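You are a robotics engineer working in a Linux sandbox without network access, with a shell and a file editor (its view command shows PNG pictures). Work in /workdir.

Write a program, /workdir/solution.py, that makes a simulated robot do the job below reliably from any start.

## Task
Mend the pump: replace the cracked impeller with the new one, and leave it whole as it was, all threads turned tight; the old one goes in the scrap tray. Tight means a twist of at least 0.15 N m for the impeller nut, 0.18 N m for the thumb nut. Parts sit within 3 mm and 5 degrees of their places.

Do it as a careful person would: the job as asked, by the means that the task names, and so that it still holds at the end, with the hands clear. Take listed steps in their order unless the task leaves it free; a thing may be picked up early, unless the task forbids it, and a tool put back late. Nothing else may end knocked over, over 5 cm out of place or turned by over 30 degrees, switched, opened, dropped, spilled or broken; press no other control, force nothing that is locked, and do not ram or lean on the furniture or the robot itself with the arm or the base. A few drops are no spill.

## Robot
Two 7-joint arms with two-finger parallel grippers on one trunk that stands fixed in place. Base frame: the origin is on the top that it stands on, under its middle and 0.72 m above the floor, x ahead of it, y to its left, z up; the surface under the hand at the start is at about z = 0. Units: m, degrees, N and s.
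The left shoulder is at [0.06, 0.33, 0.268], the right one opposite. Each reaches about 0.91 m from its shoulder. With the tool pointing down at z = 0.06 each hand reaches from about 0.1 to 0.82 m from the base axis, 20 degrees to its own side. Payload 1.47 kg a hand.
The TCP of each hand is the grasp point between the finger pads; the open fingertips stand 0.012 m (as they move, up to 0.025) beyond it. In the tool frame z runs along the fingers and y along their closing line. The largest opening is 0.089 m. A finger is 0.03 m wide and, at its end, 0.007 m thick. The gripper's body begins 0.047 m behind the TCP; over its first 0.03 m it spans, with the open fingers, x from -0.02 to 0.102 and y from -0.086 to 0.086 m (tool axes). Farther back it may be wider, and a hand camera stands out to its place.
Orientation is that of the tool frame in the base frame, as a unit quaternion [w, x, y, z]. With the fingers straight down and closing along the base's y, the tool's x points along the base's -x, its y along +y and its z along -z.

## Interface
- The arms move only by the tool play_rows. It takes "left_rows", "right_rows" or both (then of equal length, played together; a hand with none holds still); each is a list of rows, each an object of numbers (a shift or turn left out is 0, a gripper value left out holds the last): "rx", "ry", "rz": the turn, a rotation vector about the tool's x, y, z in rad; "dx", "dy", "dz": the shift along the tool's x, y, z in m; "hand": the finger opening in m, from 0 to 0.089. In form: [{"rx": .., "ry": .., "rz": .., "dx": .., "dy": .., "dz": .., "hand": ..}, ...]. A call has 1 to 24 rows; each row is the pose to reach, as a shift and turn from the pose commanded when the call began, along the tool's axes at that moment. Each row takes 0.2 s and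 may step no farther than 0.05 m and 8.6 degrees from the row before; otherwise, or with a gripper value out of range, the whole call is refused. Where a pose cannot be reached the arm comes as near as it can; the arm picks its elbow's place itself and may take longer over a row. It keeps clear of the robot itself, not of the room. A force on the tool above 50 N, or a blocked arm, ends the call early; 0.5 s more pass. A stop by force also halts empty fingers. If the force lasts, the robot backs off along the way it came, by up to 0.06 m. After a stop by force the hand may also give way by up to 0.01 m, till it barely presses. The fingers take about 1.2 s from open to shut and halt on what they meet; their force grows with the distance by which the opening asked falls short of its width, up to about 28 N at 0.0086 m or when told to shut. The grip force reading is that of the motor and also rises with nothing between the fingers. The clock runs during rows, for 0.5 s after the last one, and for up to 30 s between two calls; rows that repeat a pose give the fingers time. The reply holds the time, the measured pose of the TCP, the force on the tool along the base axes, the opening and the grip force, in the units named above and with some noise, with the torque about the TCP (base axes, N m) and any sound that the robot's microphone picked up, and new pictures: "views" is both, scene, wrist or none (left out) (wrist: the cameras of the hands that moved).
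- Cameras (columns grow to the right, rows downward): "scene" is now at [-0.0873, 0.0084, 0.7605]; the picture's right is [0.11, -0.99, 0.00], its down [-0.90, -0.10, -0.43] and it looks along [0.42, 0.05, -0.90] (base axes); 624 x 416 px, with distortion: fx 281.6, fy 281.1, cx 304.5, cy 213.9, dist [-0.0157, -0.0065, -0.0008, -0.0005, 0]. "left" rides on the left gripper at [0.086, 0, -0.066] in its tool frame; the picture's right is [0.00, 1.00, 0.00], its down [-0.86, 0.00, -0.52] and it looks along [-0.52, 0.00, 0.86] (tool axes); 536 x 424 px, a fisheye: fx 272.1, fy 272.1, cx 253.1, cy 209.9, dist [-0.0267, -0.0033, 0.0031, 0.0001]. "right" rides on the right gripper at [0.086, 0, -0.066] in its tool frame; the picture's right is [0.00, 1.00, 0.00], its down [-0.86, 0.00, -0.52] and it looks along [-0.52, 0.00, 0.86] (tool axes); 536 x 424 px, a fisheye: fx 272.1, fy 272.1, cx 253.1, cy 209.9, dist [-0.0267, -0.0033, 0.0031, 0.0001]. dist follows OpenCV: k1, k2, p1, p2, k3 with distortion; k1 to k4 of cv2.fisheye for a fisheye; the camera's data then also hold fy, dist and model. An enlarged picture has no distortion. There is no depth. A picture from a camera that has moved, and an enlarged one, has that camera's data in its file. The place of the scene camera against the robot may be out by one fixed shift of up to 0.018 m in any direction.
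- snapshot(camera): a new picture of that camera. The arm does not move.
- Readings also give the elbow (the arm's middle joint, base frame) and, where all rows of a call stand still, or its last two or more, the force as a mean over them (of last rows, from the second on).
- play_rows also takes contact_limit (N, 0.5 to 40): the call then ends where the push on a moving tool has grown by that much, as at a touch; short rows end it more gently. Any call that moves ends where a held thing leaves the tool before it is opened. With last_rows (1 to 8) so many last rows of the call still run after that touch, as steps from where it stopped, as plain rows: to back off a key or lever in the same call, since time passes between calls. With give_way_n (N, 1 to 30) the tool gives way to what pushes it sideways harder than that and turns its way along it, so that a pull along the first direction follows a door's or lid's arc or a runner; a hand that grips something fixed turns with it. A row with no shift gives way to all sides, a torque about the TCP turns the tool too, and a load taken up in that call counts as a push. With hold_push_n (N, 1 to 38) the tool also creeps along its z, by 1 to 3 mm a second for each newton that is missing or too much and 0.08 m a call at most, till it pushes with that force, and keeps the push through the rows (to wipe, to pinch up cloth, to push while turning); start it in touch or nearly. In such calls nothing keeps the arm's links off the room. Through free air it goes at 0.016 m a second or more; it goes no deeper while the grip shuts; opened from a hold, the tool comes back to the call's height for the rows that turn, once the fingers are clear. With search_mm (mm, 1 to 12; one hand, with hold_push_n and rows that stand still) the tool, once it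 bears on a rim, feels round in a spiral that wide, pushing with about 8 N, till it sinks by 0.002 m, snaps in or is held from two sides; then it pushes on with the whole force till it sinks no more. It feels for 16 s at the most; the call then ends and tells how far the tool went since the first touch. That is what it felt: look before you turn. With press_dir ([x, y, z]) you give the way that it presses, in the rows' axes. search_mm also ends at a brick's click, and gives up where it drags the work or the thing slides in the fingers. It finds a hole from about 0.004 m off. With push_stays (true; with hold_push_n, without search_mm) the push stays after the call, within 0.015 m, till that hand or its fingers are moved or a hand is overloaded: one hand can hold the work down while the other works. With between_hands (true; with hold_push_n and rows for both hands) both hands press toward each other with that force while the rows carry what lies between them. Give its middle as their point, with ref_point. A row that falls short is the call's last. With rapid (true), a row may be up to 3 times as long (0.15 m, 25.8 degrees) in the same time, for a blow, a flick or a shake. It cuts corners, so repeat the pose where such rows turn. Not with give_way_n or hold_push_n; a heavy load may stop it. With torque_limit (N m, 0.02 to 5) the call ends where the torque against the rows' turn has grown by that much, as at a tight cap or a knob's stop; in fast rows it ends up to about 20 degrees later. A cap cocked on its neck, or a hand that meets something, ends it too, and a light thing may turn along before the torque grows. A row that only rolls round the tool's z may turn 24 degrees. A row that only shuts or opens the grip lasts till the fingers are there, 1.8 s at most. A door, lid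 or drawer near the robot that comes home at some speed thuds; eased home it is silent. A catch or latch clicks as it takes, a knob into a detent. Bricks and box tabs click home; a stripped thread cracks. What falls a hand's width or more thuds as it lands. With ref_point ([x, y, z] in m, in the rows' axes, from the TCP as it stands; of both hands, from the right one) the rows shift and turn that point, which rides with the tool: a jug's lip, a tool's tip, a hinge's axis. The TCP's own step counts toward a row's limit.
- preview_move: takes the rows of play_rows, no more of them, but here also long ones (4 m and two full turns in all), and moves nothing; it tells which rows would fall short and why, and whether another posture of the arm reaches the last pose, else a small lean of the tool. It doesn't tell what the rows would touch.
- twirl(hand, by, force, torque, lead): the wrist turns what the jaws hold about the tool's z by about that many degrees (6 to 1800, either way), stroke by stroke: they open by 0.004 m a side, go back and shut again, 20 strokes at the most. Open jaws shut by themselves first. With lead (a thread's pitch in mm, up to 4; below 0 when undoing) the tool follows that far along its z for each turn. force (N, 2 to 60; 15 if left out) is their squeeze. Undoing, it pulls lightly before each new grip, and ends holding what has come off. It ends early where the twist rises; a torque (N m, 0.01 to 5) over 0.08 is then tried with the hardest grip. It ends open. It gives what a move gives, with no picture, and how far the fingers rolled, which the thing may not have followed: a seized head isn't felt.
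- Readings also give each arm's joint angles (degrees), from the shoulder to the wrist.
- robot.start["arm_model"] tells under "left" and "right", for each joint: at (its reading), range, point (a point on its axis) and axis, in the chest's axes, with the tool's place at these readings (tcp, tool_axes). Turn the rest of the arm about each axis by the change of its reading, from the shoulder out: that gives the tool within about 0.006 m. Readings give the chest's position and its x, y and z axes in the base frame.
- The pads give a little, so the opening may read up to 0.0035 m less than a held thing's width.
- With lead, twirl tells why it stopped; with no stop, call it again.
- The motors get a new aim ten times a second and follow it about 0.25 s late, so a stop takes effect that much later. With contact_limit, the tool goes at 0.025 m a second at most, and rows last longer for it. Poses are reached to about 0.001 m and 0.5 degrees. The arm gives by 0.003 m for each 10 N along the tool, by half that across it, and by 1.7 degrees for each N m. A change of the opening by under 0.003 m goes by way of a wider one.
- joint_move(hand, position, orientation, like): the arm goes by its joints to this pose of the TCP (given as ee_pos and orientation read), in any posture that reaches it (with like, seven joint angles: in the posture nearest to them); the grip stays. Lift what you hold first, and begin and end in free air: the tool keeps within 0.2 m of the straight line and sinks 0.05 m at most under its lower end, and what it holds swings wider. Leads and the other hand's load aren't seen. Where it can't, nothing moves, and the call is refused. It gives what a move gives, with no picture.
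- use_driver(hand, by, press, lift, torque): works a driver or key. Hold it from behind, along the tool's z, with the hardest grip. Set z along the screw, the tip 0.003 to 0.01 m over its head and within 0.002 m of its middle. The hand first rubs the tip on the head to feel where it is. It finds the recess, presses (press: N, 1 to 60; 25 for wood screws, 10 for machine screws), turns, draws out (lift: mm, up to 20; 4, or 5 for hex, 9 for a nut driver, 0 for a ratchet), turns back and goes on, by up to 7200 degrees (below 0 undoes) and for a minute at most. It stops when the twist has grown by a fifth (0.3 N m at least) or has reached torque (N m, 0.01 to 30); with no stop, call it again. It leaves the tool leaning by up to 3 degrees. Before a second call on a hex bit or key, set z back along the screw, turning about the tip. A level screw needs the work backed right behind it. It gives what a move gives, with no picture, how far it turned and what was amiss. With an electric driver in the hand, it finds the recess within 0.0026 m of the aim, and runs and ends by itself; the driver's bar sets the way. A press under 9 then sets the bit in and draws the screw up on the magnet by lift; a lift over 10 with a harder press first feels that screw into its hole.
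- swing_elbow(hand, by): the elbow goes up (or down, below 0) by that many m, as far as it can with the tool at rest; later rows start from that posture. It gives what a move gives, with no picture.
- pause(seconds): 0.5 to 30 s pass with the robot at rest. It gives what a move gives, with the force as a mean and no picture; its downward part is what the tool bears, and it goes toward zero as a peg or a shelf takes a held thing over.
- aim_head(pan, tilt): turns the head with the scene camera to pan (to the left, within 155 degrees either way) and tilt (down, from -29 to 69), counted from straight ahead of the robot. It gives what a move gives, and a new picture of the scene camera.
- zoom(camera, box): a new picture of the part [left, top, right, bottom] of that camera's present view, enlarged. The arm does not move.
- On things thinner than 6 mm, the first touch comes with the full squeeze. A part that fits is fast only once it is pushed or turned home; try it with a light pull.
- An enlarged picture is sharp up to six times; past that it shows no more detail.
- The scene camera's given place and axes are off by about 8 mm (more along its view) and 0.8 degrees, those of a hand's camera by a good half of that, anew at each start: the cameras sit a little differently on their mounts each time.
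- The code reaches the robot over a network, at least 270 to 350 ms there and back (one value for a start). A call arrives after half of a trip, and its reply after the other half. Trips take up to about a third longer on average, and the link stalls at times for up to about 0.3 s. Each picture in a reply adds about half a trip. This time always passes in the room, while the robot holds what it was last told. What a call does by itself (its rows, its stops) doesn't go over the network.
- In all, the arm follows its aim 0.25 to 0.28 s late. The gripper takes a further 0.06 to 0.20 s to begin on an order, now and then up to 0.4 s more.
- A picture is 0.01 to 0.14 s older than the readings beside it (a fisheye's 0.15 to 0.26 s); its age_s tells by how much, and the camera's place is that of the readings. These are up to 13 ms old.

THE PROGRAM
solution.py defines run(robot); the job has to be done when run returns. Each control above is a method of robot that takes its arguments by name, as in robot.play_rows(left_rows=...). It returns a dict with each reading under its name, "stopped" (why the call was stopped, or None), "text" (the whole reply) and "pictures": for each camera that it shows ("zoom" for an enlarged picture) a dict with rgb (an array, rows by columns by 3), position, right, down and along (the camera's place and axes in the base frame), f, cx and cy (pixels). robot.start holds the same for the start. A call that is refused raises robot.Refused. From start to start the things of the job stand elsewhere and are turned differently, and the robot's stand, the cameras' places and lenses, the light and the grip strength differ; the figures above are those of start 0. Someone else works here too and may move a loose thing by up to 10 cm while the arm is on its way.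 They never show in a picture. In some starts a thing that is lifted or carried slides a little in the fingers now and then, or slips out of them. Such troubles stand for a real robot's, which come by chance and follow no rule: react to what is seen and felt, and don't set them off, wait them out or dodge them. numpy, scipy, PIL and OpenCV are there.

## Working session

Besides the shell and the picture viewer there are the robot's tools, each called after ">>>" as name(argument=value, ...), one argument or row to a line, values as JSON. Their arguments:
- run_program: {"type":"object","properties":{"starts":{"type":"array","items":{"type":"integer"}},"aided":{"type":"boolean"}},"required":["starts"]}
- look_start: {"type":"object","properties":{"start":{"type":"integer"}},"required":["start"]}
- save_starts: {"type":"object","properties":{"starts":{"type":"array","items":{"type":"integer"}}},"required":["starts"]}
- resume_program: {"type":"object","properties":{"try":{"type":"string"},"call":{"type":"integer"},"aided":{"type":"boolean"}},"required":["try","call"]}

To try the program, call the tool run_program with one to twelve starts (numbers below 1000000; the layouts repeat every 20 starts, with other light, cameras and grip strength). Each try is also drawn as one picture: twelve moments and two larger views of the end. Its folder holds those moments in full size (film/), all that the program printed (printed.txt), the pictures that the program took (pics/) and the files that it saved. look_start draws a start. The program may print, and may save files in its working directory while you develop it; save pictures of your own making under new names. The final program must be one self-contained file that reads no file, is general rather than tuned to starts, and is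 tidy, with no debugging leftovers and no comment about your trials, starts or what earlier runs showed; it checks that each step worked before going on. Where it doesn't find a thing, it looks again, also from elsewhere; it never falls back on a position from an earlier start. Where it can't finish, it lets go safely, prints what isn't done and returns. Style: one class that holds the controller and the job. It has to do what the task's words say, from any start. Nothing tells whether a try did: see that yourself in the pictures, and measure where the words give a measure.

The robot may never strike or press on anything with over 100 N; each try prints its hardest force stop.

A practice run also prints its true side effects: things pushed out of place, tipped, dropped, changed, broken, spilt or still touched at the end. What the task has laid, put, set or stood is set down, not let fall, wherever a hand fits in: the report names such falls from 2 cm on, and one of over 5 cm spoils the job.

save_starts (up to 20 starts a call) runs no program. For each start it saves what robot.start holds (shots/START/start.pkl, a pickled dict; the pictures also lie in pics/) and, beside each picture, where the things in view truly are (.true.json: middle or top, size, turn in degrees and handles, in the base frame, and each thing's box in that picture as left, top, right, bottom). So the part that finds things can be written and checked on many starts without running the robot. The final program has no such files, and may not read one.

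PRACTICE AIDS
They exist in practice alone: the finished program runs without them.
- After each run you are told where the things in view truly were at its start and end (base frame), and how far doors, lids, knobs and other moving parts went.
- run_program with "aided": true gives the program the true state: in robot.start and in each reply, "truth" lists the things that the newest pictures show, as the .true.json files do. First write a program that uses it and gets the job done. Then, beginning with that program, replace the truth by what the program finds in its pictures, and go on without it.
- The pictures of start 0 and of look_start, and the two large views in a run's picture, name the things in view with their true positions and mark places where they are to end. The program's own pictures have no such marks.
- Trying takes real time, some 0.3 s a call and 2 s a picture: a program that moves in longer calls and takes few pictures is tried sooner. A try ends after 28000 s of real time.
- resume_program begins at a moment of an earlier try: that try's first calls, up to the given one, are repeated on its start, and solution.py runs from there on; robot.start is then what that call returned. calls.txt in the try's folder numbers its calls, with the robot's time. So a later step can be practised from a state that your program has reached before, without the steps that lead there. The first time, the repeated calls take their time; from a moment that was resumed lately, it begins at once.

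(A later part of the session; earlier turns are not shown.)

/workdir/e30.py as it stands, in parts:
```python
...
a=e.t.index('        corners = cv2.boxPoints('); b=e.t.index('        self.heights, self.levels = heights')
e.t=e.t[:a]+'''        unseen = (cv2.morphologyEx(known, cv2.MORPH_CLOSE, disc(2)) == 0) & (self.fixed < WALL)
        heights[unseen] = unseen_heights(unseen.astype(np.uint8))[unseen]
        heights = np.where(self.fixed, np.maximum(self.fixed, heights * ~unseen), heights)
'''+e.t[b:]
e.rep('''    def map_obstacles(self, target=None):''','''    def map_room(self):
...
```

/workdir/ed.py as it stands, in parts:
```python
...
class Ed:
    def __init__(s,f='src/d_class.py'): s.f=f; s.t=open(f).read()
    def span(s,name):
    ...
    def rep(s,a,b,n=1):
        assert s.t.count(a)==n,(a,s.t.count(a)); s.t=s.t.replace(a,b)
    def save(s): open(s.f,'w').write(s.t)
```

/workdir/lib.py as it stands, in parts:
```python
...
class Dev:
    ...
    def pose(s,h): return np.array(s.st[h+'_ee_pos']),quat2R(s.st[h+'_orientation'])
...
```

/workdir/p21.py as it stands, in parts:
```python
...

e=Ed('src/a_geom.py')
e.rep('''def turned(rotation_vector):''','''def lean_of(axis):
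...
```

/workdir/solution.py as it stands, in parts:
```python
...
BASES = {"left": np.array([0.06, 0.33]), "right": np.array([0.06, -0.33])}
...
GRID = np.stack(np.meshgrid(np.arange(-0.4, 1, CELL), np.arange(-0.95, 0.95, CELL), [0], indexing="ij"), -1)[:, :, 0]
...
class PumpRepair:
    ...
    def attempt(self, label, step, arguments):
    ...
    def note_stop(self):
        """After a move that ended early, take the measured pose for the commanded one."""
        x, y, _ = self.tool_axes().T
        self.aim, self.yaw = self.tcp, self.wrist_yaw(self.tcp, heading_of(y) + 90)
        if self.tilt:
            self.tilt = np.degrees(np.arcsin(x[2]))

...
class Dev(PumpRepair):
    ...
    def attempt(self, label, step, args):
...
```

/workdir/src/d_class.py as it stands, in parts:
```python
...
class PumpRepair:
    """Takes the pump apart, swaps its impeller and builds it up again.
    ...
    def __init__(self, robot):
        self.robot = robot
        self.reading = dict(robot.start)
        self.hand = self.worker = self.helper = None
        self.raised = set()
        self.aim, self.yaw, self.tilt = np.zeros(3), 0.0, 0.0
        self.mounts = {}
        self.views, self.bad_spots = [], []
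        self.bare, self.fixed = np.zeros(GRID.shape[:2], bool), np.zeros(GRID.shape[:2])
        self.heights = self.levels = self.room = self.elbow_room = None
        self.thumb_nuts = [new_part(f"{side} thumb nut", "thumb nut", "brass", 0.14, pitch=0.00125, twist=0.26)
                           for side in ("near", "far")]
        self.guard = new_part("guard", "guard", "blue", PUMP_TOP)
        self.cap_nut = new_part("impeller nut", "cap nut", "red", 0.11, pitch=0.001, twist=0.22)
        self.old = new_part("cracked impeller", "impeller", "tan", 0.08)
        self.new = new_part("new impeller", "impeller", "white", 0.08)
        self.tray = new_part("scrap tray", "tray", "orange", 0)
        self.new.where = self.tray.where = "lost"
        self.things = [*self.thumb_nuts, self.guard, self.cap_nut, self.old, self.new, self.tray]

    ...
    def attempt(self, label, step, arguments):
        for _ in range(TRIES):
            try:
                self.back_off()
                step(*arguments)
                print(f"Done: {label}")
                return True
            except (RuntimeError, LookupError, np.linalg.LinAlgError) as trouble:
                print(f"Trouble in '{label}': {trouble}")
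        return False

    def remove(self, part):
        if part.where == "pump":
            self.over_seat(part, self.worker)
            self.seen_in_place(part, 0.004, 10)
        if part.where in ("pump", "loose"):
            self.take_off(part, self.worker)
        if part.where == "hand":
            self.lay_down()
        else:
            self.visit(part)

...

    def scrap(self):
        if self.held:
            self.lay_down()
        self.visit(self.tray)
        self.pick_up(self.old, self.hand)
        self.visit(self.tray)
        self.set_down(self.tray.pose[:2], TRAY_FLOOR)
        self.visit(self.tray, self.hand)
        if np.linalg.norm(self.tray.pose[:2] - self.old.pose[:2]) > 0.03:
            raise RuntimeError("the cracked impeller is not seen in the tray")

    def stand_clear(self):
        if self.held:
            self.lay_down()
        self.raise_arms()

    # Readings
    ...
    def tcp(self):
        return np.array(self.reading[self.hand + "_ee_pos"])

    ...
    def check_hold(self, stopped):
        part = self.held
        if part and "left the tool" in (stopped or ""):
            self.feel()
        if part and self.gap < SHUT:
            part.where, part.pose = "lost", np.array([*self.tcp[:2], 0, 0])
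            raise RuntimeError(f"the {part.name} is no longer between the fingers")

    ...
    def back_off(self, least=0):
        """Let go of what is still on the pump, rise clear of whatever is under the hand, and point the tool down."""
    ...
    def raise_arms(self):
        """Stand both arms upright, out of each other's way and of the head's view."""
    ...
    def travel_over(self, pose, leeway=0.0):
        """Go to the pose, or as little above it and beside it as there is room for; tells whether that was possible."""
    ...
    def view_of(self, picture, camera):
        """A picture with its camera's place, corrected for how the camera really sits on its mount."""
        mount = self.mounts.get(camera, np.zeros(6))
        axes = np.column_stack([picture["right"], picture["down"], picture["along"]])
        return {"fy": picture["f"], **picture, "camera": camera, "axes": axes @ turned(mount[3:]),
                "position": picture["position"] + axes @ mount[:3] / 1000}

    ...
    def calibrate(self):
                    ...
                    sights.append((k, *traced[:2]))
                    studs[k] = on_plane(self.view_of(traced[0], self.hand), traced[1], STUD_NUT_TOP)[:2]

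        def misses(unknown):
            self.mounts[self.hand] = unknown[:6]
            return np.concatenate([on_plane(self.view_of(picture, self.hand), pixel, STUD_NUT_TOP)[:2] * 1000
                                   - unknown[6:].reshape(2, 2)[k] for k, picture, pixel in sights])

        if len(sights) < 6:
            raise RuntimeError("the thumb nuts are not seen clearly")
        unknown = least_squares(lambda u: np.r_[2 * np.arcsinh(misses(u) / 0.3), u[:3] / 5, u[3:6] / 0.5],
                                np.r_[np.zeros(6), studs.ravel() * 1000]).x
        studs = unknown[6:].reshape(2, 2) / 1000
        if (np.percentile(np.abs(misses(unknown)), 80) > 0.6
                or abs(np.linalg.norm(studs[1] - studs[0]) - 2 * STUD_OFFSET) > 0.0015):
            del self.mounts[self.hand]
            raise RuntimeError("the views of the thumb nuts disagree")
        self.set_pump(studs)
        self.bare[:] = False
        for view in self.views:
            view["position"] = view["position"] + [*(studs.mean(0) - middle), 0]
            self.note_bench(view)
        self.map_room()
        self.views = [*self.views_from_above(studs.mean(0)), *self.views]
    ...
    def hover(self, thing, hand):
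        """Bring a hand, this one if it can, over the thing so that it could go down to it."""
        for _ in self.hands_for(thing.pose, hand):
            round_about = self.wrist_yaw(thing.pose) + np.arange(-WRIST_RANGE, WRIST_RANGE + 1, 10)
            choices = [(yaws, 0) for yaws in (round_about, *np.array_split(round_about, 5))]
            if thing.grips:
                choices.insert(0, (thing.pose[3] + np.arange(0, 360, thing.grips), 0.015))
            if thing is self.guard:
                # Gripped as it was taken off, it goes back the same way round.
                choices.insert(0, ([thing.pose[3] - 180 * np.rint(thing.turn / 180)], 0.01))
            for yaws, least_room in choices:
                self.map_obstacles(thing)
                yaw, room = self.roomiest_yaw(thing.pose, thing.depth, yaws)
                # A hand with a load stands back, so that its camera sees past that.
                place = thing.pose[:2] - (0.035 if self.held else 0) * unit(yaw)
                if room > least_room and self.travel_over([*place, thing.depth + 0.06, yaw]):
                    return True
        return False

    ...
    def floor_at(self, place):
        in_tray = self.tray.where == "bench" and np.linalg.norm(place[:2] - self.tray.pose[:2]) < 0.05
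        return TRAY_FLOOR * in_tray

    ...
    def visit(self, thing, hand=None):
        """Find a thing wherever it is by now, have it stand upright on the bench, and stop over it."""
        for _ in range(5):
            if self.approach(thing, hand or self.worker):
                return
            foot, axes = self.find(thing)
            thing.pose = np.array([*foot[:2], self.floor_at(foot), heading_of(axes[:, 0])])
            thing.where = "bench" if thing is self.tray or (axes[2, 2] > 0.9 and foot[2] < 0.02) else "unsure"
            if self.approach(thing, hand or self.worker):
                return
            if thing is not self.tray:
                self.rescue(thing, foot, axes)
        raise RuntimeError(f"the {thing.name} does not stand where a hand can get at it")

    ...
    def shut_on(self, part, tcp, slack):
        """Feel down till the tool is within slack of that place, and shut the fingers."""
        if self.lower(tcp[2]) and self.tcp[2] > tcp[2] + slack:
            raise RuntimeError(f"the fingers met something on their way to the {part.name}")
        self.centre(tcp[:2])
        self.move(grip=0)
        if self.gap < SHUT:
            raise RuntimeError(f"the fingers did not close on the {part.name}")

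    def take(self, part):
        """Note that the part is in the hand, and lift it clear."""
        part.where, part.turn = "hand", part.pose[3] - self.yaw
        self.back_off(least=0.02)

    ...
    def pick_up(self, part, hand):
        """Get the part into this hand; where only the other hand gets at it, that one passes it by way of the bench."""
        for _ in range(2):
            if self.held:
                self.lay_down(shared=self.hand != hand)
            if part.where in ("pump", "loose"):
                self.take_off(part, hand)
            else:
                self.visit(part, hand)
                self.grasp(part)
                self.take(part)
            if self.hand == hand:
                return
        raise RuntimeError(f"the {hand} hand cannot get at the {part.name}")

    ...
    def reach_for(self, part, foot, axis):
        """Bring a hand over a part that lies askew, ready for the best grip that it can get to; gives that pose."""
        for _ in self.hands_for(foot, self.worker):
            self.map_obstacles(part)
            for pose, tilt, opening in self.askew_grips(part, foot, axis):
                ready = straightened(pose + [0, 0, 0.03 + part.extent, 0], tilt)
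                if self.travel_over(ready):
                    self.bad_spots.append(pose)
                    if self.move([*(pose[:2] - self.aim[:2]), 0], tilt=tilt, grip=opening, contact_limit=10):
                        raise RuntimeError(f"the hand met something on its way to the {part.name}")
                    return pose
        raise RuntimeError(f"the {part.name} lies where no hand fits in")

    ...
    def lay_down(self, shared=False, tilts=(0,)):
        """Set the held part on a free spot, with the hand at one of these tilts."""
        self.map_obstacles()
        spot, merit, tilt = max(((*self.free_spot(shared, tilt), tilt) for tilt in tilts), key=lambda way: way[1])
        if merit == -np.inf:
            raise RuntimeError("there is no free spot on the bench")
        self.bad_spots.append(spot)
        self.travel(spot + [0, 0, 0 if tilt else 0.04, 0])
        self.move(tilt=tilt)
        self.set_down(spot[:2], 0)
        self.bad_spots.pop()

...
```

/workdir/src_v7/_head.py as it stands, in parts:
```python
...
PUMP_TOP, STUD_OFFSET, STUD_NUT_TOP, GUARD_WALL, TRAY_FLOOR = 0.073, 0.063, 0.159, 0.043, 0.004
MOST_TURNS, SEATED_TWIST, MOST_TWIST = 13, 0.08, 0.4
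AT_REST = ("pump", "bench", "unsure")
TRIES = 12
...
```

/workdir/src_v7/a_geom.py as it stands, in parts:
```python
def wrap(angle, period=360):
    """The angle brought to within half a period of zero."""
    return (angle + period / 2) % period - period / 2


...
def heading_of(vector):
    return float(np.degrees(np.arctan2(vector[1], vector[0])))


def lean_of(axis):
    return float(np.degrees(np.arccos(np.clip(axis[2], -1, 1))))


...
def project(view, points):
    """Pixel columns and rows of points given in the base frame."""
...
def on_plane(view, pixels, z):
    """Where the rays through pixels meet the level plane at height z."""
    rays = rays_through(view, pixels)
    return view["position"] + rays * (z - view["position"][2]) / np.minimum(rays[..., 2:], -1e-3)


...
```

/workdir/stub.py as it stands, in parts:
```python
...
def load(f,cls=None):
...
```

```bash
cd /workdir && cat src/_dev.py; cat build.sh; cat sim.py | head -150
```

```text
# ---- DEV ----
import sys, pickle, time, traceback
np.set_printoptions(precision=1, suppress=True, linewidth=200)
FITS = []; CAP = 2600
_fit = fit_outline
def fit_outline(view, shape, guess, *a, **k):
    pose, share = _fit(view, shape, guess, *a, **k)
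    v = {x: y for x, y in view.items() if x != 'rgb'}; v['jpg'] = cv2.imencode('.jpg', view['rgb'], [1, 97])[1]
    FITS.append((v, shape, np.array(guess), a, k, pose, share))
    print('   FIT', len(FITS) - 1, shape, 'at', pose[:3] * 1000, 'd', (pose[:3] - guess[:3]) * 1000, pose[3:], 'q %.2f' % share)
    return pose, share
_solid = fit_solid
LIES = []
def fit_solid(seen, shape, *a):
    foot, axes, q = _solid(seen, shape, *a)
    if sys._getframe(1).f_code.co_name == 'fit_solid': return foot, axes, q
    LIES.append((shape, [(dict({x: y for x, y in p.view.items() if x not in ('rgb', 'tone')}, jpg=cv2.imencode('.jpg', p.view['rgb'], [1, 97])[1]), p.contour) for p in seen], foot, axes, q, Dev.truth.copy()))
    print('   LIE', len(LIES) - 1, shape, len(seen), 'foot', foot * 1000, 'lean %.0f head %.0f q %.2f' % (np.degrees(np.arccos(axes[2, 2].clip(-1, 1))), heading_of(axes[:, 2]), q), sorted([(t['centre'], t.get('tilt')) for n, t in Dev.truth.items() if n.split()[-1] == shape.split()[-1]], key=lambda t: np.linalg.norm(t[0] - foot))[:1])
    return foot, axes, q
class Dev(PumpRepair):
    truth = {}
    n = 0
    def command(self, name, **k):
        try: r = super().command(name, **k)
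        except LookupError as e: print('   REFUSED', name, k, e); raise
        self.n += 1
        if self.reading['time_s'] > CAP: raise ValueError('time cap')
        if r.get('truth'): Dev.truth = {'%d %s' % (i, t['name']): t for i, t in enumerate(r['truth'])}
        rows = [v for a, v in k.items() if a.endswith('_rows')]
        kk = {a: v for a, v in k.items() if not a.endswith('_rows') and a not in ('orientation', 'like', 'box', 'hand', 'position', 'camera', 'seconds')}
        if rows: kk['rows'] = '%d g%s %s' % (len(rows[0]), rows[0][0].get('hand'), np.array([rows[0][-1].get(x, 0) * s for x, s in (('dx', 1000), ('dy', 1000), ('dz', 1000), ('rz', -57.3), ('ry', 57.3))])[:5 if rows[0][-1].get('ry') else 4])
        extra = [l for l in r['text'].split('\n') if not l.startswith(('time_s', 'left_', 'right_', 'chest', 'head pan')) and 'joints allow' not in l and 'picture' not in l]
        h = self.hand; R = self.reading
        st = '' if not h or name in ('zoom', 'snapshot', 'preview_move') else '%s %s yaw %.0f F %s Tz %s gap %.1f' % (h[0], self.tcp * 1000, heading_of(self.tool_axes()[:, 0]), R[h + '_ft_force'], R[h + '_ft_torque'][2], self.gap * 1000)
        if name == "joint_move" or (self.tilt or rows and rows[0][-1].get("ry")) and st: st += " q %s" % np.array(R[k.get("hand", h) + "_joint angles"]).astype(int)
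        print('[%d] %.0f' % (self.n, R['time_s']), '<'.join(f.name for f in traceback.extract_stack()[-2:-5:-1]), kk or '', st, r['stopped'] or '', [x for x in extra if x != r['stopped']] or '')
        if name == 'zoom' and self.held: print('   TRUE in hand', [(t['name'], (t['centre'] - self.tcp) * 1000, t.get('tilt')) for t in r.get('truth', []) if np.linalg.norm(t.get('centre', 9) - self.tcp) < .06])
        return r
    def attempt(self, label, step, args):
        state = {k: v for k, v in self.__dict__.items() if k not in ('robot', 'views', 'room', 'reading')}
        pickle.dump(state, open('state_%03d.pkl' % self.n, 'wb'))
        print('STEP', label, 'call', self.n)
        ok = super().attempt(label, step, args)
        if self.levels is not None and 'take off the cr' in label or 'find the new' in label or not ok:
            h = sum((r == 0) * 1. for r in self.room) if self.room is not None else self.bare * 1.
            cv2.imwrite('map_%03d.png' % self.n, cv2.applyColorMap((h / h.max() * 255).astype(np.uint8)[::-1, ::-1], 2))
        return ok
def run(robot):
    out = sys.stdout; sys.stdout = open('log.txt', 'w', buffering=1); t = time.process_time()
    try: Dev(robot).run()
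    except Exception: print(traceback.format_exc())
    finally:
        pickle.dump(FITS, open('fits.pkl', 'wb')); pickle.dump(LIES, open('lies.pkl', 'wb')); print('cwd', __import__('os').getcwd(), file=open('cwd.txt', 'w')); sys.stdout = out
        L = open('log.txt').read().split('\n'); print('\n'.join([L[-2][:60] or L[-3]]), 'troubles', sum(l.startswith('Trouble') for l in L))
cd /workdir; { cat src/_head.py; for f in a_geom b_outline c_colour d_class; do echo; echo; cat src/$f.py; done; [ "$1" = final ] || cat src/_dev.py; } > solution.py; python3 -c "import solution" && python3 -m pyflakes solution.py 2>/dev/null; wc -l solution.py
# planning-only dry run of the whole job on saved maps, with made-up drops; args: p_slip seeds [pattern]
from stub import *
import glob,io,contextlib,collections,traceback,multiprocessing as mp
np.set_printoptions(precision=3,suppress=True)
class Sim(S.PumpRepair):
    p=0
    def map_obstacles(s,target=None):
        key=(target and target.name,int(s.bare.sum()),tuple((t.where in S.AT_REST and t.pose.tobytes()) for t in s.things)); C=s.__dict__.setdefault('C',{})
        if key not in C:
            if len(C)>5: C.clear()
            super().map_obstacles(target); C[key]=s.heights,s.levels,s.room
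        s.heights,s.levels,s.room=C[key]
    def truth(s,part): return s.T.setdefault(part.name,[part.pose.copy(),0,0])
    def swing_to(s,pose):
        a=s.aim.copy(); h=s.held; s.moves+=1
        assert abs(pose[3]-s.wrist_yaw(pose))<176,('wrist',pose)
        assert .2<np.linalg.norm(pose[:2]-s.base)<.71,('reach',pose)
        super().swing_to(pose)
        if h: s.zmax=max(s.zmax,pose[2])
        if h and s.rng.random()<s.p:
            s.drop(h,a[:2]+s.rng.random()*(pose[:2]-a[:2])); h.where,h.pose='lost',np.array([*s.aim[:2],0,0]); raise RuntimeError('slip')
    def drop(s,h,at):
        nut=hasattr(h,'pitch'); h.where='lost'; s.map_obstacles(h)
        for i in range(500):
            q=at+s.rng.normal(size=2)*((.04 if nut else .015)+i*.001); c=S.cells(*q); z=s.heights[c]
            if (z==0 or z==S.PUMP_TOP and s.rng.random()<.3) and s.room[(np.searchsorted(s.levels,z),*c)]>h.radius and np.linalg.norm(q)>.07: break
        lean=s.rng.choice([0,90,90,180] if h.shape=='thumb nut' else [0,90]) if nut else s.rng.choice([0,131,180] if h.shape=='impeller' else [0,57,90,149])
        s.T[h.name]=[np.array([*q,z,s.rng.uniform(-180,180)]),lean,s.rng.uniform(-180,180)]; print('DROP',h.name,s.T[h.name])
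    def trace(s,part,guess,reach,sweep=0):
        if part.where in('hand','pump','loose'): return 0,0,np.array(guess,float)
        t,lean,_=s.truth(part)
        if lean==0 and np.abs(t[:2]-guess[:2]).max()<reach and abs(t[2]-guess[2])<.005: return 0,0,np.array([*t[:3],guess[3]+S.wrap(t[3]-guess[3],part.period)])
    def locate(s,*a):
        t=s.trace(*a); return t and t[2].copy()
    def tray_pose(s): return s.truth(s.tray)[0].copy()
    def hand_view(s): s.looks+=1; return None
    def candidates(s,v,t): return []
    def find(s,part):
        t,lean,head=s.truth(part); s.looks=0; mid=t[:3]+[0,0,part.height/2 if lean!=90 else part.radius]; s.inspect(part,mid)
        if s.looks<2: raise RuntimeError('not found (%d looks)'%s.looks)
        A=R.from_euler('ZYZ',[head,lean,t[3]-head],degrees=True).as_matrix(); return mid-A[:,2]*part.height/2,A
    def shut_on(s,part,tcp,slack):
        s.robot.floor=-1; s.robot.w=part.width; super().shut_on(part,tcp,slack); s.map_obstacles(part); c=s.clearance([*s.aim,s.yaw],s.tilt)[0]
        if c<-.006 and part is not s.old and part.where not in('pump','loose'): raise RuntimeError('touch %.3f'%c)
        t=s.truth(part); s.rel=t[2]-s.yaw; s.gt=s.tilt
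    def set_down(s,place,floor):
        h=s.held; t=s.truth(h); s.robot.floor=floor+h.depth; x=t[1]-s.tilt+s.gt; lean=90*np.rint(x/90) if hasattr(h,'pitch') else (0 if x<80 else 131 if x<150 else 180) if h.shape=='impeller' else (0 if x<32 else 90 if x<120 else 149)
        s.T[h.name]=[np.array([*place,floor,s.yaw+h.turn]),lean,s.yaw+(0 if s.tilt else s.rel)]; print('set',h.name,s.hand,place,s.tilt); super().set_down(place,floor)
    def unscrew(s,nut):
        nut.stroke=s.turn_range(nut.seat[2]+nut.depth); s.strokes.append(int(np.ptp(nut.stroke))); s.move(turn=nut.stroke[1]-s.yaw); s.grasp(nut)
    def screw_on(s,nut): s.line_up(nut); nut.where='loose'
    slide_on=screw_on
def one(a):
    d,seed,p=a; st=sorted(glob.glob(d+'/state*')); P=load(st[min(3,len(st)-1)],Sim)
    if P.tray.pose is None or P.new.pose is None: return None
    P.T={}; P.p=p; P.rng=np.random.default_rng(seed); P.moves=P.zmax=0; P.strokes=[]; P.survey=P.calibrate=lambda:None; P.new.where='bench'
    for t in P.things: P.truth(t)
    o=io.StringIO()
    with contextlib.redirect_stdout(o):
        try: P.run()
        except Exception: print(traceback.format_exc())
    return d,seed,o.getvalue().strip().split('\n'),P.moves,P.zmax,P.strokes
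if __name__=='__main__':
    cv2.setNumThreads(1); S.TRIES=12; p=float(sys.argv[1]); n=sys.argv[2]; D=sorted(sum([glob.glob('runs/'+x) for x in sys.argv[3:]],[]))
    seeds=[int(n[1:])] if n[0]=='=' else None
    jobs=[(d,k,p) for i,d in enumerate(D) for k in (seeds or range(100*i,100*i+int(n)))]; ok=tot=drops=0
    for r in mp.Pool().imap(one,jobs):
        if not r: continue
        d,seed,L,m,z,st=r; good=L[-1]=='The pump is mended.'; ok+=good; tot+=1; drops+=sum(l.startswith('DROP') for l in L)
        tr=collections.Counter(l.split("': ")[1] for l in L if l.startswith('Trouble') and not l.endswith('slip'))
        if seeds: print('\n'.join(L))
        if not good or tr or not p: print(d[5:],seed,'OK' if good else 'FAIL '+L[-1][:45],m,'z%.2f'%z,st if not p else [l for l in L if l.startswith('DROP')][-1:],dict(tr))
    print(ok,'of',tot,'drops',drops)
```

```bash
cd /workdir && cat > t35.py <<'E'
from t17 import *
from scipy.optimize import least_squares
import pickle
np.set_printoptions(precision=2)
for d in sorted(glob.glob('runs/02[234]_*')):
    F=pickle.load(open(d+'/fits.pkl','rb'))[:10]
    sights=[(i%2,v,S.project(v,pose[:3]+[0,0,.019])) for i,(v,shape,g,a,k,pose,q) in enumerate(F) if q>=.5 and shape=='thumb nut' and a[0]>.01]
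    P=S.PumpRepair.__new__(S.PumpRepair); P.mounts={}
    def misses(u):
        P.mounts['x']=u[:6]
        return np.concatenate([S.on_plane(P.view_of(v,'x'),px,S.STUD_NUT_TOP)[:2]*1000-u[6:].reshape(2,2)[k] for k,v,px in sights])
    u=least_squares(lambda u:np.r_[2*np.arcsinh(misses(u)/.3),u[:3]/5,u[3:6]/.5],np.r_[np.zeros(6),F[-2][5][:2]*1000,F[-1][5][:2]*1000]).x
    m=misses(u); print(d[5:],len(sights),'p80 %.2f max %.2f dist %.2f'%(np.percentile(abs(m),80),abs(m).max(),np.linalg.norm(u[6:8]-u[8:])),(u[6:8]+u[8:])/2,m if np.percentile(abs(m),80)>.55 else '')
E
python3 t35.py
```

```text
022_start200 10 p80 0.12 max 0.21 dist 126.15 [169.21 112.78] 
022_start201 10 p80 0.16 max 0.19 dist 125.94 [170.07 113.14] 
022_start203 10 p80 0.11 max 0.21 dist 126.26 [275.8  149.12] 
022_start206 10 p80 0.14 max 0.61 dist 125.39 [240.65 113.33] 
022_start208 9 p80 0.13 max 0.58 dist 125.29 [204.63 148.88] 
022_start210 10 p80 0.16 max 0.23 dist 125.66 [239.8  199.93] 
022_start211 9 p80 0.18 max 0.88 dist 125.44 [241.02 112.45] 
022_start213 10 p80 0.07 max 0.15 dist 126.20 [189.43 150.05] 
022_start214 10 p80 0.09 max 0.66 dist 125.90 [169.92  42.99] 
022_start215 10 p80 0.19 max 0.29 dist 126.29 [ 218.48 -204.26] 
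022_start216 10 p80 0.12 max 0.57 dist 125.92 [170.42 113.01] 
022_start218 10 p80 0.17 max 0.85 dist 125.43 [169.58 112.78] 
023_start302 10 p80 0.15 max 0.67 dist 125.55 [240.92 113.11] 
023_start304 10 p80 0.09 max 0.38 dist 124.66 [241.05 183.78] 
023_start305 10 p80 0.11 max 0.25 dist 126.16 [240.18 112.54] 
023_start307 10 p80 0.16 max 0.35 dist 125.48 [204.67 148.5 ] 
023_start309 10 p80 0.16 max 0.46 dist 125.25 [239.9  183.71] 
023_start310 9 p80 0.20 max 0.39 dist 124.89 [240.72 199.92] 
023_start311 9 p80 0.25 max 0.90 dist 125.09 [241.11 113.56] 
023_start312 9 p80 0.09 max 0.22 dist 126.57 [240.42 113.58] 
023_start315 10 p80 0.09 max 0.13 dist 125.78 [ 219.   -204.11] 
023_start317 10 p80 0.11 max 0.18 dist 126.57 [134.49  77.08] 
023_start318 10 p80 0.12 max 0.33 dist 125.49 [169.87 112.71] 
023_start319 9 p80 0.12 max 0.27 dist 125.88 [239.82 199.36] 
024_start311 9 p80 0.19 max 0.62 dist 125.09 [241.02 113.5 ] 
024_start400 10 p80 0.21 max 0.48 dist 125.70 [170.28 113.4 ] 
024_start401 10 p80 0.25 max 0.42 dist 124.49 [169.84 113.61] 
024_start402 10 p80 0.17 max 0.37 dist 124.16 [240.16 113.59] 
024_start403 9 p80 0.21 max 0.39 dist 125.37 [275.73 148.25] 
024_start404 10 p80 0.09 max 0.79 dist 126.17 [241.14 184.31] 
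024_start405 10 p80 0.19 max 0.61 dist 125.77 [240.39 113.14] 
024_start406 9 p80 0.14 max 0.42 dist 125.54 [239.58 113.13] 
024_start407 10 p80 0.16 max 0.33 dist 125.46 [204.34 148.35] 
024_start408 10 p80 0.17 max 0.58 dist 125.20 [204.7  148.88] 
024_start409 10 p80 0.15 max 0.35 dist 126.41 [239.95 184.55] 
024_start411 9 p80 0.16 max 0.40 dist 125.15 [240.19 113.99] 
```

```bash
cd /workdir && sed -i 's|u\[:3\]/5,u\[3:6\]/.5\]|u[:3]/5,u[3:6]/.5,(np.linalg.norm(u[6:8]-u[8:])-126)/.1]|' t35.py && python3 t35.py
```

```text
022_start200 10 p80 0.11 max 0.22 dist 126.02 [169.21 112.79] 
022_start201 10 p80 0.17 max 0.19 dist 125.99 [170.07 113.14] 
022_start203 10 p80 0.12 max 0.19 dist 126.03 [275.8  149.14] 
022_start206 10 p80 0.17 max 0.77 dist 125.94 [240.67 113.31] 
022_start208 9 p80 0.11 max 0.71 dist 125.97 [204.64 148.88] 
022_start210 10 p80 0.16 max 0.22 dist 125.98 [239.81 199.93] 
022_start211 9 p80 0.14 max 1.02 dist 125.98 [241.02 112.47] 
022_start213 10 p80 0.10 max 0.14 dist 126.02 [189.42 150.06] 
022_start214 10 p80 0.09 max 0.68 dist 125.99 [169.92  42.98] 
022_start215 10 p80 0.20 max 0.25 dist 126.02 [ 218.48 -204.26] 
022_start216 10 p80 0.12 max 0.59 dist 125.99 [170.42 113.01] 
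022_start218 10 p80 0.18 max 0.95 dist 125.95 [169.59 112.76] 
023_start302 10 p80 0.12 max 0.74 dist 125.96 [240.94 113.09] 
023_start304 10 p80 0.21 max 0.53 dist 125.90 [241.06 183.76] 
023_start305 10 p80 0.11 max 0.23 dist 126.02 [240.17 112.55] 
023_start307 10 p80 0.17 max 0.32 dist 125.93 [204.69 148.48] 
023_start309 10 p80 0.20 max 0.58 dist 125.92 [239.9  183.69] 
023_start310 9 p80 0.18 max 0.72 dist 125.96 [240.74 199.93] 
023_start311 9 p80 0.20 max 0.78 dist 125.98 [241.11 113.56] 
023_start312 9 p80 0.14 max 0.21 dist 126.03 [240.43 113.57] 
023_start315 10 p80 0.08 max 0.16 dist 125.98 [ 218.99 -204.11] 
023_start317 10 p80 0.14 max 0.26 dist 126.06 [134.48  77.11] 
023_start318 10 p80 0.12 max 0.38 dist 125.95 [169.89 112.69] 
023_start319 9 p80 0.13 max 0.27 dist 125.99 [239.82 199.36] 
024_start311 9 p80 0.17 max 0.80 dist 125.98 [241.03 113.53] 
024_start400 10 p80 0.15 max 0.60 dist 125.98 [170.27 113.4 ] 
024_start401 10 p80 0.26 max 0.68 dist 125.91 [169.87 113.57] 
024_start402 10 p80 0.27 max 0.96 dist 125.88 [240.2 113.5] 
024_start403 9 p80 0.22 max 0.52 dist 125.97 [275.75 148.27] 
024_start404 10 p80 0.10 max 0.75 dist 126.01 [241.14 184.32] 
024_start405 10 p80 0.18 max 0.64 dist 125.98 [240.39 113.12] 
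024_start406 9 p80 0.13 max 0.49 dist 125.97 [239.57 113.14] 
024_start407 10 p80 0.17 max 0.45 dist 125.94 [204.37 148.32] 
024_start408 10 p80 0.18 max 0.72 dist 125.94 [204.7  148.85] 
024_start409 10 p80 0.17 max 0.37 dist 126.04 [239.94 184.58] 
024_start411 9 p80 0.14 max 0.55 dist 125.97 [240.17 114.  ] 
```

```bash
cd /workdir && python3 - <<'E'
from ed import Ed
e=Ed('src/d_class.py')
e.rep('''        unknown = least_squares(lambda u: np.r_[2 * np.arcsinh(misses(u) / 0.3), u[:3] / 5, u[3:6] / 0.5],
                                np.r_[np.zeros(6), studs.ravel() * 1000]).x
        studs = unknown[6:].reshape(2, 2) / 1000
        if (np.percentile(np.abs(misses(unknown)), 80) > 0.6
                or abs(np.linalg.norm(studs[1] - studs[0]) - 2 * STUD_OFFSET) > 0.0015):
''','''        unknown = least_squares(costs, np.r_[np.zeros(6), studs.ravel() * 1000]).x
        studs = unknown[6:].reshape(2, 2) / 1000
        if np.percentile(np.abs(misses(unknown)), 80) > 0.6:
''')
e.rep('''        if len(sights) < 6:
''','''        def costs(unknown):
            stretch = apart(unknown[6:8], unknown[8:]) - 2000 * STUD_OFFSET
            return np.r_[2 * np.arcsinh(misses(unknown) / 0.3), stretch / 0.1, unknown[:3] / 5, unknown[3:6] / 0.5]

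        if len(sights) < 6:
''')
e.rep('''            thing.pose = np.array([*foot[:2], self.floor_at(foot), heading_of(axes[:, 0])])
''','''            turn = 0 if thing.pose is None else thing.pose[3]
            turn += wrap(heading_of(axes[:, 0]) - turn, thing.period)
            thing.pose = np.array([*foot[:2], self.floor_at(foot), turn])
''')
e.rep('''"lost", np.array([*self.tcp[:2], 0, 0])''','''"lost", np.array([*self.tcp[:2], 0, self.yaw + part.turn])''')
e.rep('''        self.views, self.bad_spots = [], []
''','''        self.views, self.bad_spots, self.hemmed_in = [], [], None
''')
e.rep('''        for _ in range(TRIES):
            try:
                self.back_off()
''','''        self.hemmed_in = None
        for _ in range(TRIES):
            try:
                self.back_off()
                if self.hemmed_in:
                    self.make_room(self.hemmed_in)
''')
e.rep('''    def scrap(self):
        if self.held:
            self.lay_down()
''','''    def scrap(self):
        self.lay_down()
''')
e.rep('''    def stand_clear(self):
        if self.held:
            self.lay_down()
        self.raise_arms()
''','''    def make_room(self, part):
        """The fingers did not get at this part: see where its neighbours are by now, and move the close ones away."""
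        self.lay_down()
        for other in sorted(self.things, key=lambda thing: -thing.height):
            if (other is not part and other.where not in ON_PUMP and other.pose is not None
                    and apart(other.pose, part.pose) < other.extent + 0.15):
                self.visit(other)
                if apart(other.pose, part.pose) < other.extent + 0.045 and other not in (self.old, self.tray):
                    self.pick_up(other, self.hand)
                    self.lay_down()
        self.hemmed_in = None

    def stand_clear(self):
        self.lay_down()
        self.raise_arms()
''')
e.rep('''            if self.held:
                self.lay_down(shared=self.hand != hand)
            if part.where in ("pump", "loose"):
''','''            self.lay_down(shared=self.hand != hand)
            if part.where in ON_PUMP:
''')
e.rep('''        if part.where in ("pump", "loose"):
''','''        if part.where in ON_PUMP:
''')
e.rep('''        """Set the held part on a free spot, with the hand at one of these tilts."""
''','''        """Set the held part, if there is one, on a free spot, with the hand at one of these tilts."""
        if not self.held:
            return
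''')
e.rep('''0 if tilt else 0.04, 0])''','''0 if tilt else OVER_PARTS, 0])''')
e.rep('''        self.back_off(least=0.02)''','''        self.back_off(least=max(OVER_PARTS + part.depth - self.aim[2], 0.02))''')
e.rep('''self.travel_over([*place, thing.depth + 0.06, yaw])''','''self.travel_over([*place, max(thing.depth + 0.06, OVER_PARTS + 0.014), yaw])''')
e.rep('''            raise RuntimeError(f"the fingers met something on their way''','''            self.hemmed_in = part
            raise RuntimeError(f"the fingers met something on their way''')
e.rep('''        raise RuntimeError(f"the {part.name} lies where no hand fits in")''','''        self.hemmed_in = part
        raise RuntimeError(f"the {part.name} lies where no hand fits in")''')
e.save()
e=Ed('src/_head.py')
e.rep('''AT_REST = ("pump", "bench", "unsure")''','''OVER_PARTS = 0.09
ON_PUMP, AT_REST = ("pump", "loose"), ("pump", "bench", "unsure")''')
e.save()
e=Ed('src/a_geom.py')
e.rep('''def lean_of(axis):''','''def apart(a, b):
    """The level distance between places."""
    return np.linalg.norm(np.asarray(a)[..., :2] - np.asarray(b)[..., :2], axis=-1)


def lean_of(axis):''')
e.save()
E
grep -n "np.linalg.norm" src/[bcd]_*.py | cut -c1-170
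```

```text
src/b_outline.py:72:    along /= np.linalg.norm(along, axis=-1, keepdims=True) + 1e-9
src/b_outline.py:80:    return np.linalg.norm(a - b, axis=-1) * inside
src/c_colour.py:61:                    and all(np.linalg.norm(place - other.place) > width / 3 for other in found)):
src/c_colour.py:84:    pairs = [(abs(np.linalg.norm(a - b) - 0.126) + np.linalg.norm((a + b) / 2 - guard) / 2, a, b)
src/d_class.py:4:    span = np.linalg.norm(wrist)
src/d_class.py:173:        if np.linalg.norm(self.tray.pose[:2] - self.old.pose[:2]) > 0.03:
src/d_class.py:254:        count = int(np.ceil(max(np.linalg.norm(shift) / pace, abs(turn) / turn_pace, abs(tilt) / 6)))
src/d_class.py:285:            if np.linalg.norm(miss) < 0.0008:
src/d_class.py:316:        upper, fore = link_angles(np.linalg.norm(pose[:2] - self.base), pose[2]) - LINK_BENDS
src/d_class.py:353:        ends = [[self.wrist_yaw(pose), *link_angles(np.linalg.norm(pose[:2] - self.base), pose[2]), pose[3]]
src/d_class.py:399:        for shift in sorted(itertools.product(steps, steps), key=np.linalg.norm):
src/d_class.py:401:            reach = np.clip(np.linalg.norm(place - self.base), *REACH)
src/d_class.py:430:            distance = np.linalg.norm(np.maximum(local - half, 0), axis=-1) - radius
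src/d_class.py:452:                self.bare[np.linalg.norm(GRID[..., :2] - thing.pose[:2], axis=-1) < hidden] = True
src/d_class.py:559:        rays = rays / np.linalg.norm(rays, axis=-1, keepdims=True)
src/d_class.py:569:            steep = np.linalg.norm(GRID - view["position"], axis=-1) < 1.8 * view["position"][2]
src/d_class.py:628:            if (pose is not None and np.linalg.norm(pose[:2] - part.seat[:2]) < shift
src/d_class.py:657:        self.helper, self.worker = sorted(BASES, key=lambda hand: np.linalg.norm(studs.mean(0) - BASES[hand]))
src/d_class.py:658:        self.set_pump(studs[np.argsort(np.linalg.norm(studs - BASES[self.worker], axis=1))])
src/d_class.py:721:                      if np.linalg.norm(patch.place[:2] - holder[:2]) < 0.12]
src/d_class.py:726:            np.linalg.norm(on_plane(view, patch.pixel, twin.pose[2] + 0.012)[:2] - twin.pose[:2]) > twin.extent
src/d_class.py:730:            -patch.on_bench if thing.pose is None else np.linalg.norm(patch.place[:2] - thing.pose[:2])))
src/d_class.py:748:            if REACH[0] - slack < np.linalg.norm(place[:2] - BASES[hand]) < REACH[1]:
src/d_class.py:786:            if np.linalg.norm(change[:2]) < 0.012 and abs(wrap(change[3], thing.grips or 1)) < 12:
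src/d_class.py:802:                misses = [(np.linalg.norm(on_plane(view, patch.pixel, place[2]) - place), patch)
src/d_class.py:819:        in_tray = self.tray.where == "bench" and np.linalg.norm(place[:2] - self.tray.pose[:2]) < 0.05
src/d_class.py:828:            if all(np.linalg.norm(patch.place - place) > 0.025 for place in tried):
src/d_class.py:928:                reach = np.linalg.norm(places - self.base, axis=1)
src/d_class.py:974:        own, other = (np.linalg.norm(places - self.base * [1, side], axis=1) for side in (1, -1))
src/d_class.py:985:        costs = 1e-5 * np.abs(poses[:, 3] - self.yaw) + 0.08 * np.linalg.norm(poses[:, :2] - self.aim[:2], axis=1)
src/d_class.py:988:            rooms[np.abs(np.linalg.norm(wrists - self.base, axis=1) - 0.42) > 0.16] = -1
src/d_class.py:992:                                np.linalg.norm(poses[:, :2] - self.base, axis=1) - 0.23)
src/d_class.py:1003:            costs += 0.03 * (np.linalg.norm(poses[:, :2] - spot[:2], axis=1) < 0.05)
src/d_class.py:1026:            self.bare[np.linalg.norm(GRID[..., :2] - place, axis=-1) < 0.03] = False
```

```bash
cd /workdir && python3 - <<'E'
s=open('src/d_class.py').read()
N='np.linalg.norm'
for a,b in [
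('(self.tray.pose[:2] - self.old.pose[:2])','(self.tray.pose, self.old.pose)'),
('(pose[:2] - self.base)','(pose, self.base)'),
('(place - self.base)','(place, self.base)'),
('(GRID[..., :2] - thing.pose[:2], axis=-1)','(GRID, thing.pose)'),
('(pose[:2] - part.seat[:2])','(pose, part.seat)'),
('(studs.mean(0) - BASES[hand])','(studs.mean(0), BASES[hand])'),
('(studs - BASES[self.worker], axis=1)','(studs, BASES[self.worker])'),
('(patch.place[:2] - holder[:2])','(patch.place, holder)'),
('(on_plane(view, patch.pixel, twin.pose[2] + 0.012)[:2] - twin.pose[:2])','(on_plane(view, patch.pixel, twin.pose[2] + 0.012), twin.pose)'),
('(patch.place[:2] - thing.pose[:2])','(patch.place, thing.pose)'),
('(place[:2] - BASES[hand])','(place, BASES[hand])'),
('(on_plane(view, patch.pixel, place[2]) - place)','(on_plane(view, patch.pixel, place[2]), place)'),
('(place[:2] - self.tray.pose[:2])','(place, self.tray.pose)'),
('(places - self.base, axis=1)','(places, self.base)'),
('(places - self.base * [1, side], axis=1)','(places, self.base * [1, side])'),
('(poses[:, :2] - self.aim[:2], axis=1)','(poses, self.aim)'),
('(wrists - self.base, axis=1)','(wrists, self.base)'),
('(poses[:, :2] - self.base, axis=1)','(poses, self.base)'),
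('(poses[:, :2] - spot[:2], axis=1)','(poses, spot)'),
('(GRID[..., :2] - place, axis=-1)','(GRID, place)'),
]:
    assert N+a in s,a
    s=s.replace(N+a,'apart'+b)
s=s.replace('''- 0.05,
                                apart(poses, self.base) - 0.23)''','''- 0.05, apart(poses, self.base) - 0.23)''')
open('src/d_class.py','w').write(s)
s=open('src/c_colour.py').read()
s=s.replace(N+'(place - other.place)','apart(place, other.place)').replace('abs('+N+'(a - b) - 0.126) + '+N+'((a + b) / 2 - guard)','abs(apart(a, b) - 2 * STUD_OFFSET) + apart((a + b) / 2, guard)')
open('src/c_colour.py','w').write(s)
E
bash build.sh final; awk 'length>120' solution.py; bash build.sh; cat all20.sh; time bash all20.sh 0 1 | tail -22;  cat src/_exp2.py
```

```text
1595 solution.py
1651 solution.py
python3 sim.py $1 $2 '017_*' '016_start[25]' '016_start1[14]' '015_start[69]' '015_start1[69]'
015_start16 0 OK 57 z0.31 [300, 300, 300] {}
015_start19 100 OK 59 z0.27 [300, 300, 300] {}
015_start6 200 OK 56 z0.27 [300, 300, 300] {}
015_start9 300 OK 46 z0.27 [300, 300, 300] {}
016_start11 400 OK 51 z0.33 [300, 300, 300] {}
016_start14 500 OK 62 z0.27 [210, 300, 300] {}
016_start2 600 OK 49 z0.27 [300, 300, 300] {}
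016_start5 700 OK 49 z0.27 [300, 300, 300] {}
017_start0 800 OK 54 z0.29 [300, 300, 300] {}
017_start1 900 OK 49 z0.27 [300, 300, 300] {}
017_start10 1000 OK 55 z0.27 [300, 300, 300] {}
017_start12 1100 OK 49 z0.27 [300, 300, 300] {}
017_start13 1200 OK 49 z0.27 [300, 300, 300] {}
017_start15 1300 OK 66 z0.27 [300, 300, 300] {}
017_start17 1400 OK 52 z0.27 [100, 300, 300] {}
017_start18 1500 OK 52 z0.27 [300, 300, 300] {}
017_start3 1600 OK 48 z0.27 [300, 300, 300] {}
017_start4 1700 OK 51 z0.27 [300, 300, 300] {}
017_start7 1800 OK 53 z0.27 [300, 300, 300] {}
017_start8 1900 OK 49 z0.27 [300, 300, 300] {}
20 of 20 drops 0
class Exp(Dev):
    def toss(self, part):
        rng = self.rng
        self.pick_up(part, self.worker)
        self.map_obstacles()
        for _ in range(300):
            tilt = rng.choice([0, 40, 70] if hasattr(part, 'pitch') else [40, 70, 80])
            p = self.aim[:2] + rng.uniform(-.1, 1.0) * (part.seat[:2] - self.aim[:2]) + rng.normal(size=2) * .015
            pose = np.array([*p, part.depth + rng.uniform(.05, .19), self.wrist_yaw(p) + rng.choice([-1, 1]) * rng.uniform(60, 150)])
            w = np.linalg.norm(p - WRIST_ABOVE * unit(tilt)[1] * unit(pose[3]) - self.base)
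            if .28 < w < .56 and self.clearance(pose, tilt)[0] > .008: break
        else: raise RuntimeError('no toss pose')
        self.travel(pose); self.move(tilt=tilt)
        part.where, part.pose = 'lost', np.array([*p, 0, 0])
        print('TOSS', part.name, pose * [1000, 1000, 1000, 1], tilt)
        self.move(grip=.06); self.move(tilt=-tilt)
    def run(self):
        global TRIES
        self.rng = rng = np.random.default_rng(int(self.robot.start['pictures']['scene']['rgb'].sum()))
        for l, f, a in [("a", self.survey, ()), ("b", self.calibrate, ()), ('find the new', self.visit, (self.new,))] + [('take off', self.remove, (p,)) for p in (*self.thumb_nuts, self.guard, self.cap_nut)]:
            if not self.attempt(l, f, a): return
        TRIES = 3
        parts = [self.guard, self.new, self.thumb_nuts[0], self.cap_nut, self.thumb_nuts[1]] * 3; gone = []
        for part in parts:
            if part.name in gone: continue
            if self.reading['time_s'] > 1400: break
            if not self.attempt('toss', self.toss, (part,)):
                self.attempt('lay', lambda: self.held and self.lay_down(), ()); continue
            t = self.reading['time_s']; n = self.n
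            ok = self.attempt('recover ' + part.name, lambda: (self.held and self.lay_down(), self.visit(part)), ())
            print('RESULT', part.name, ok, int(self.reading['time_s'] - t), 'calls', n, self.n)
            if not ok: gone.append(part.name)
            if self.held: break
        self.attempt('clear', self.stand_clear, ())
def run(robot):
    out = sys.stdout; sys.stdout = open('log.txt', 'w', buffering=1)
    try: Exp(robot).run()
    except Exception: print(traceback.format_exc())
    finally:
        pickle.dump(FITS, open('fits.pkl', 'wb')); pickle.dump(LIES, open('lies.pkl', 'wb')); sys.stdout = out
        print([l.split()[-5] for l in open('log.txt') if l.startswith('RESULT')])
real	1m4.325s
user	1m59.925s
sys	0m1.072s
```

```bash
cd /workdir && python3 - <<'E'
import pickle,base64,zlib
st=pickle.load(open('runs/024_start407/state_195.pkl','rb'))
for k in ('heights','elbow_room','levels'): st.pop(k,None)
blob=base64.b64encode(zlib.compress(pickle.dumps(st),9)).decode()
open('src/_res.py','w').write('''
def run(robot):
    import base64, zlib
    out = sys.stdout; sys.stdout = open('log.txt', 'w', buffering=1)
    try:
        P = Dev(robot); P.__dict__.update(pickle.loads(zlib.decompress(base64.b64decode(%r))))
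        P.hand = 'right'; P.raised = {'left'}; P.note_stop()
        P.attempt('fit new', P.install, (P.new,))
    except Exception: print(traceback.format_exc())
    finally: sys.stdout = out
''' % blob)
E
bash build.sh; cat src/_res.py >> solution.py
```

```text
1651 solution.py
```

>>> resume_program(
  try="024_start407",
  call=200,
)

```text
start 407: the program ran to its end; ended at 469 s after 1 calls; force stops 0; side effects: none; picture: runs/025_start407/film.png
truly, at the start (base frame, m): new impeller middle [0.22, -0.13, 0.015], turned -46.0 degrees; impeller guard middle [0.205, 0.148, 0.117], turned -135.0 degrees; impeller nut middle [0.205, 0.148, 0.12], turned -135.0 degrees; thumb nut middle [0.25, 0.193, 0.149], turned -135.0 degrees; thumb nut middle [0.161, 0.104, 0.149], turned -135.0 degrees; cracked impeller middle [0.203, 0.147, 0.095], turned -135.0 degrees; pump scrap top [0.484, 0.407, 0.004], turned -135.0 degrees; scrap tray middle [0.484, 0.407, 0.015], turned -135.0 degrees; leaflet middle [0.564, 0.222, 0.133], turned -133.0 degrees
truly, at the end (base frame, m): new impeller middle [0.22, -0.13, 0.015], turned -46.0 degrees; impeller guard middle [0.27, -0.076, 0.044], turned -135.0 degrees; impeller nut middle [0.359, -0.07, 0.011], turned 3.0 degrees; thumb nut middle [0.32, 0.01, 0.01], turned 94.0 degrees; thumb nut middle [0.16, -0.01, 0.01], turned 103.0 degrees; cracked impeller middle [0.482, 0.406, 0.019], turned 30.0 degrees; pump scrap top [0.484, 0.407, 0.004], turned -135.0 degrees
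```

```bash
cd /workdir && cat runs/025_start407/log.txt | tail -20
```

```text
STEP fit new call 195
[196] 468 joint_move<swing_to<travel  r [ 217.9 -128.2  104.1] yaw 134 F [-0.2, -1.4, -0.5] Tz 0.04 gap 69.5 q [ 52 -32   0 168   0  44 -81]  
Trouble in 'fit new': 'right'
Trouble in 'fit new': 'right'
Trouble in 'fit new': 'right'
Trouble in 'fit new': 'right'
Trouble in 'fit new': 'right'
Trouble in 'fit new': 'right'
Trouble in 'fit new': 'right'
Trouble in 'fit new': 'right'
Trouble in 'fit new': 'right'
Trouble in 'fit new': 'right'
Trouble in 'fit new': 'right'
Trouble in 'fit new': 'right'
```

```bash
cd /workdir && sed -i "s|        P.hand = 'right'; |        robot.start['pictures'] = robot.snapshot(camera='right')['pictures']; P.hand = 'right'; |" src/_res.py && bash build.sh; cat src/_res.py >> solution.py
```

```text
1651 solution.py
```

>>> resume_program(
  try="024_start407",
  call=200,
)

```text
start 407: the program ran to its end; ended at 653 s after 93 calls; force stops 0; side effects: none; picture: runs/026_start407/film.png
truly, at the start (base frame, m): new impeller middle [0.22, -0.13, 0.015], turned -46.0 degrees; impeller guard middle [0.205, 0.148, 0.117], turned -135.0 degrees; impeller nut middle [0.205, 0.148, 0.12], turned -135.0 degrees; thumb nut middle [0.25, 0.193, 0.149], turned -135.0 degrees; thumb nut middle [0.161, 0.104, 0.149], turned -135.0 degrees; cracked impeller middle [0.203, 0.147, 0.095], turned -135.0 degrees; pump scrap top [0.484, 0.407, 0.004], turned -135.0 degrees; scrap tray middle [0.484, 0.407, 0.015], turned -135.0 degrees; leaflet middle [0.564, 0.222, 0.133], turned -133.0 degrees
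truly, at the end (base frame, m): new impeller middle [0.204, 0.151, 0.095], turned 106.0 degrees; impeller guard middle [0.241, -0.01, 0.044], turned -180.0 degrees; impeller nut middle [0.359, -0.07, 0.011], turned 3.0 degrees; thumb nut middle [0.32, 0.01, 0.01], turned 94.0 degrees; thumb nut middle [0.16, -0.01, 0.01], turned 103.0 degrees; cracked impeller middle [0.482, 0.406, 0.019], turned 30.0 degrees; pump scrap top [0.484, 0.407, 0.004], turned -135.0 degrees; leaflet middle [0.564, 0.222, 0.133], turned -133.0 degrees; scrap tray middle [0.484, 0.407, 0.015], turned -135.0 degrees
```

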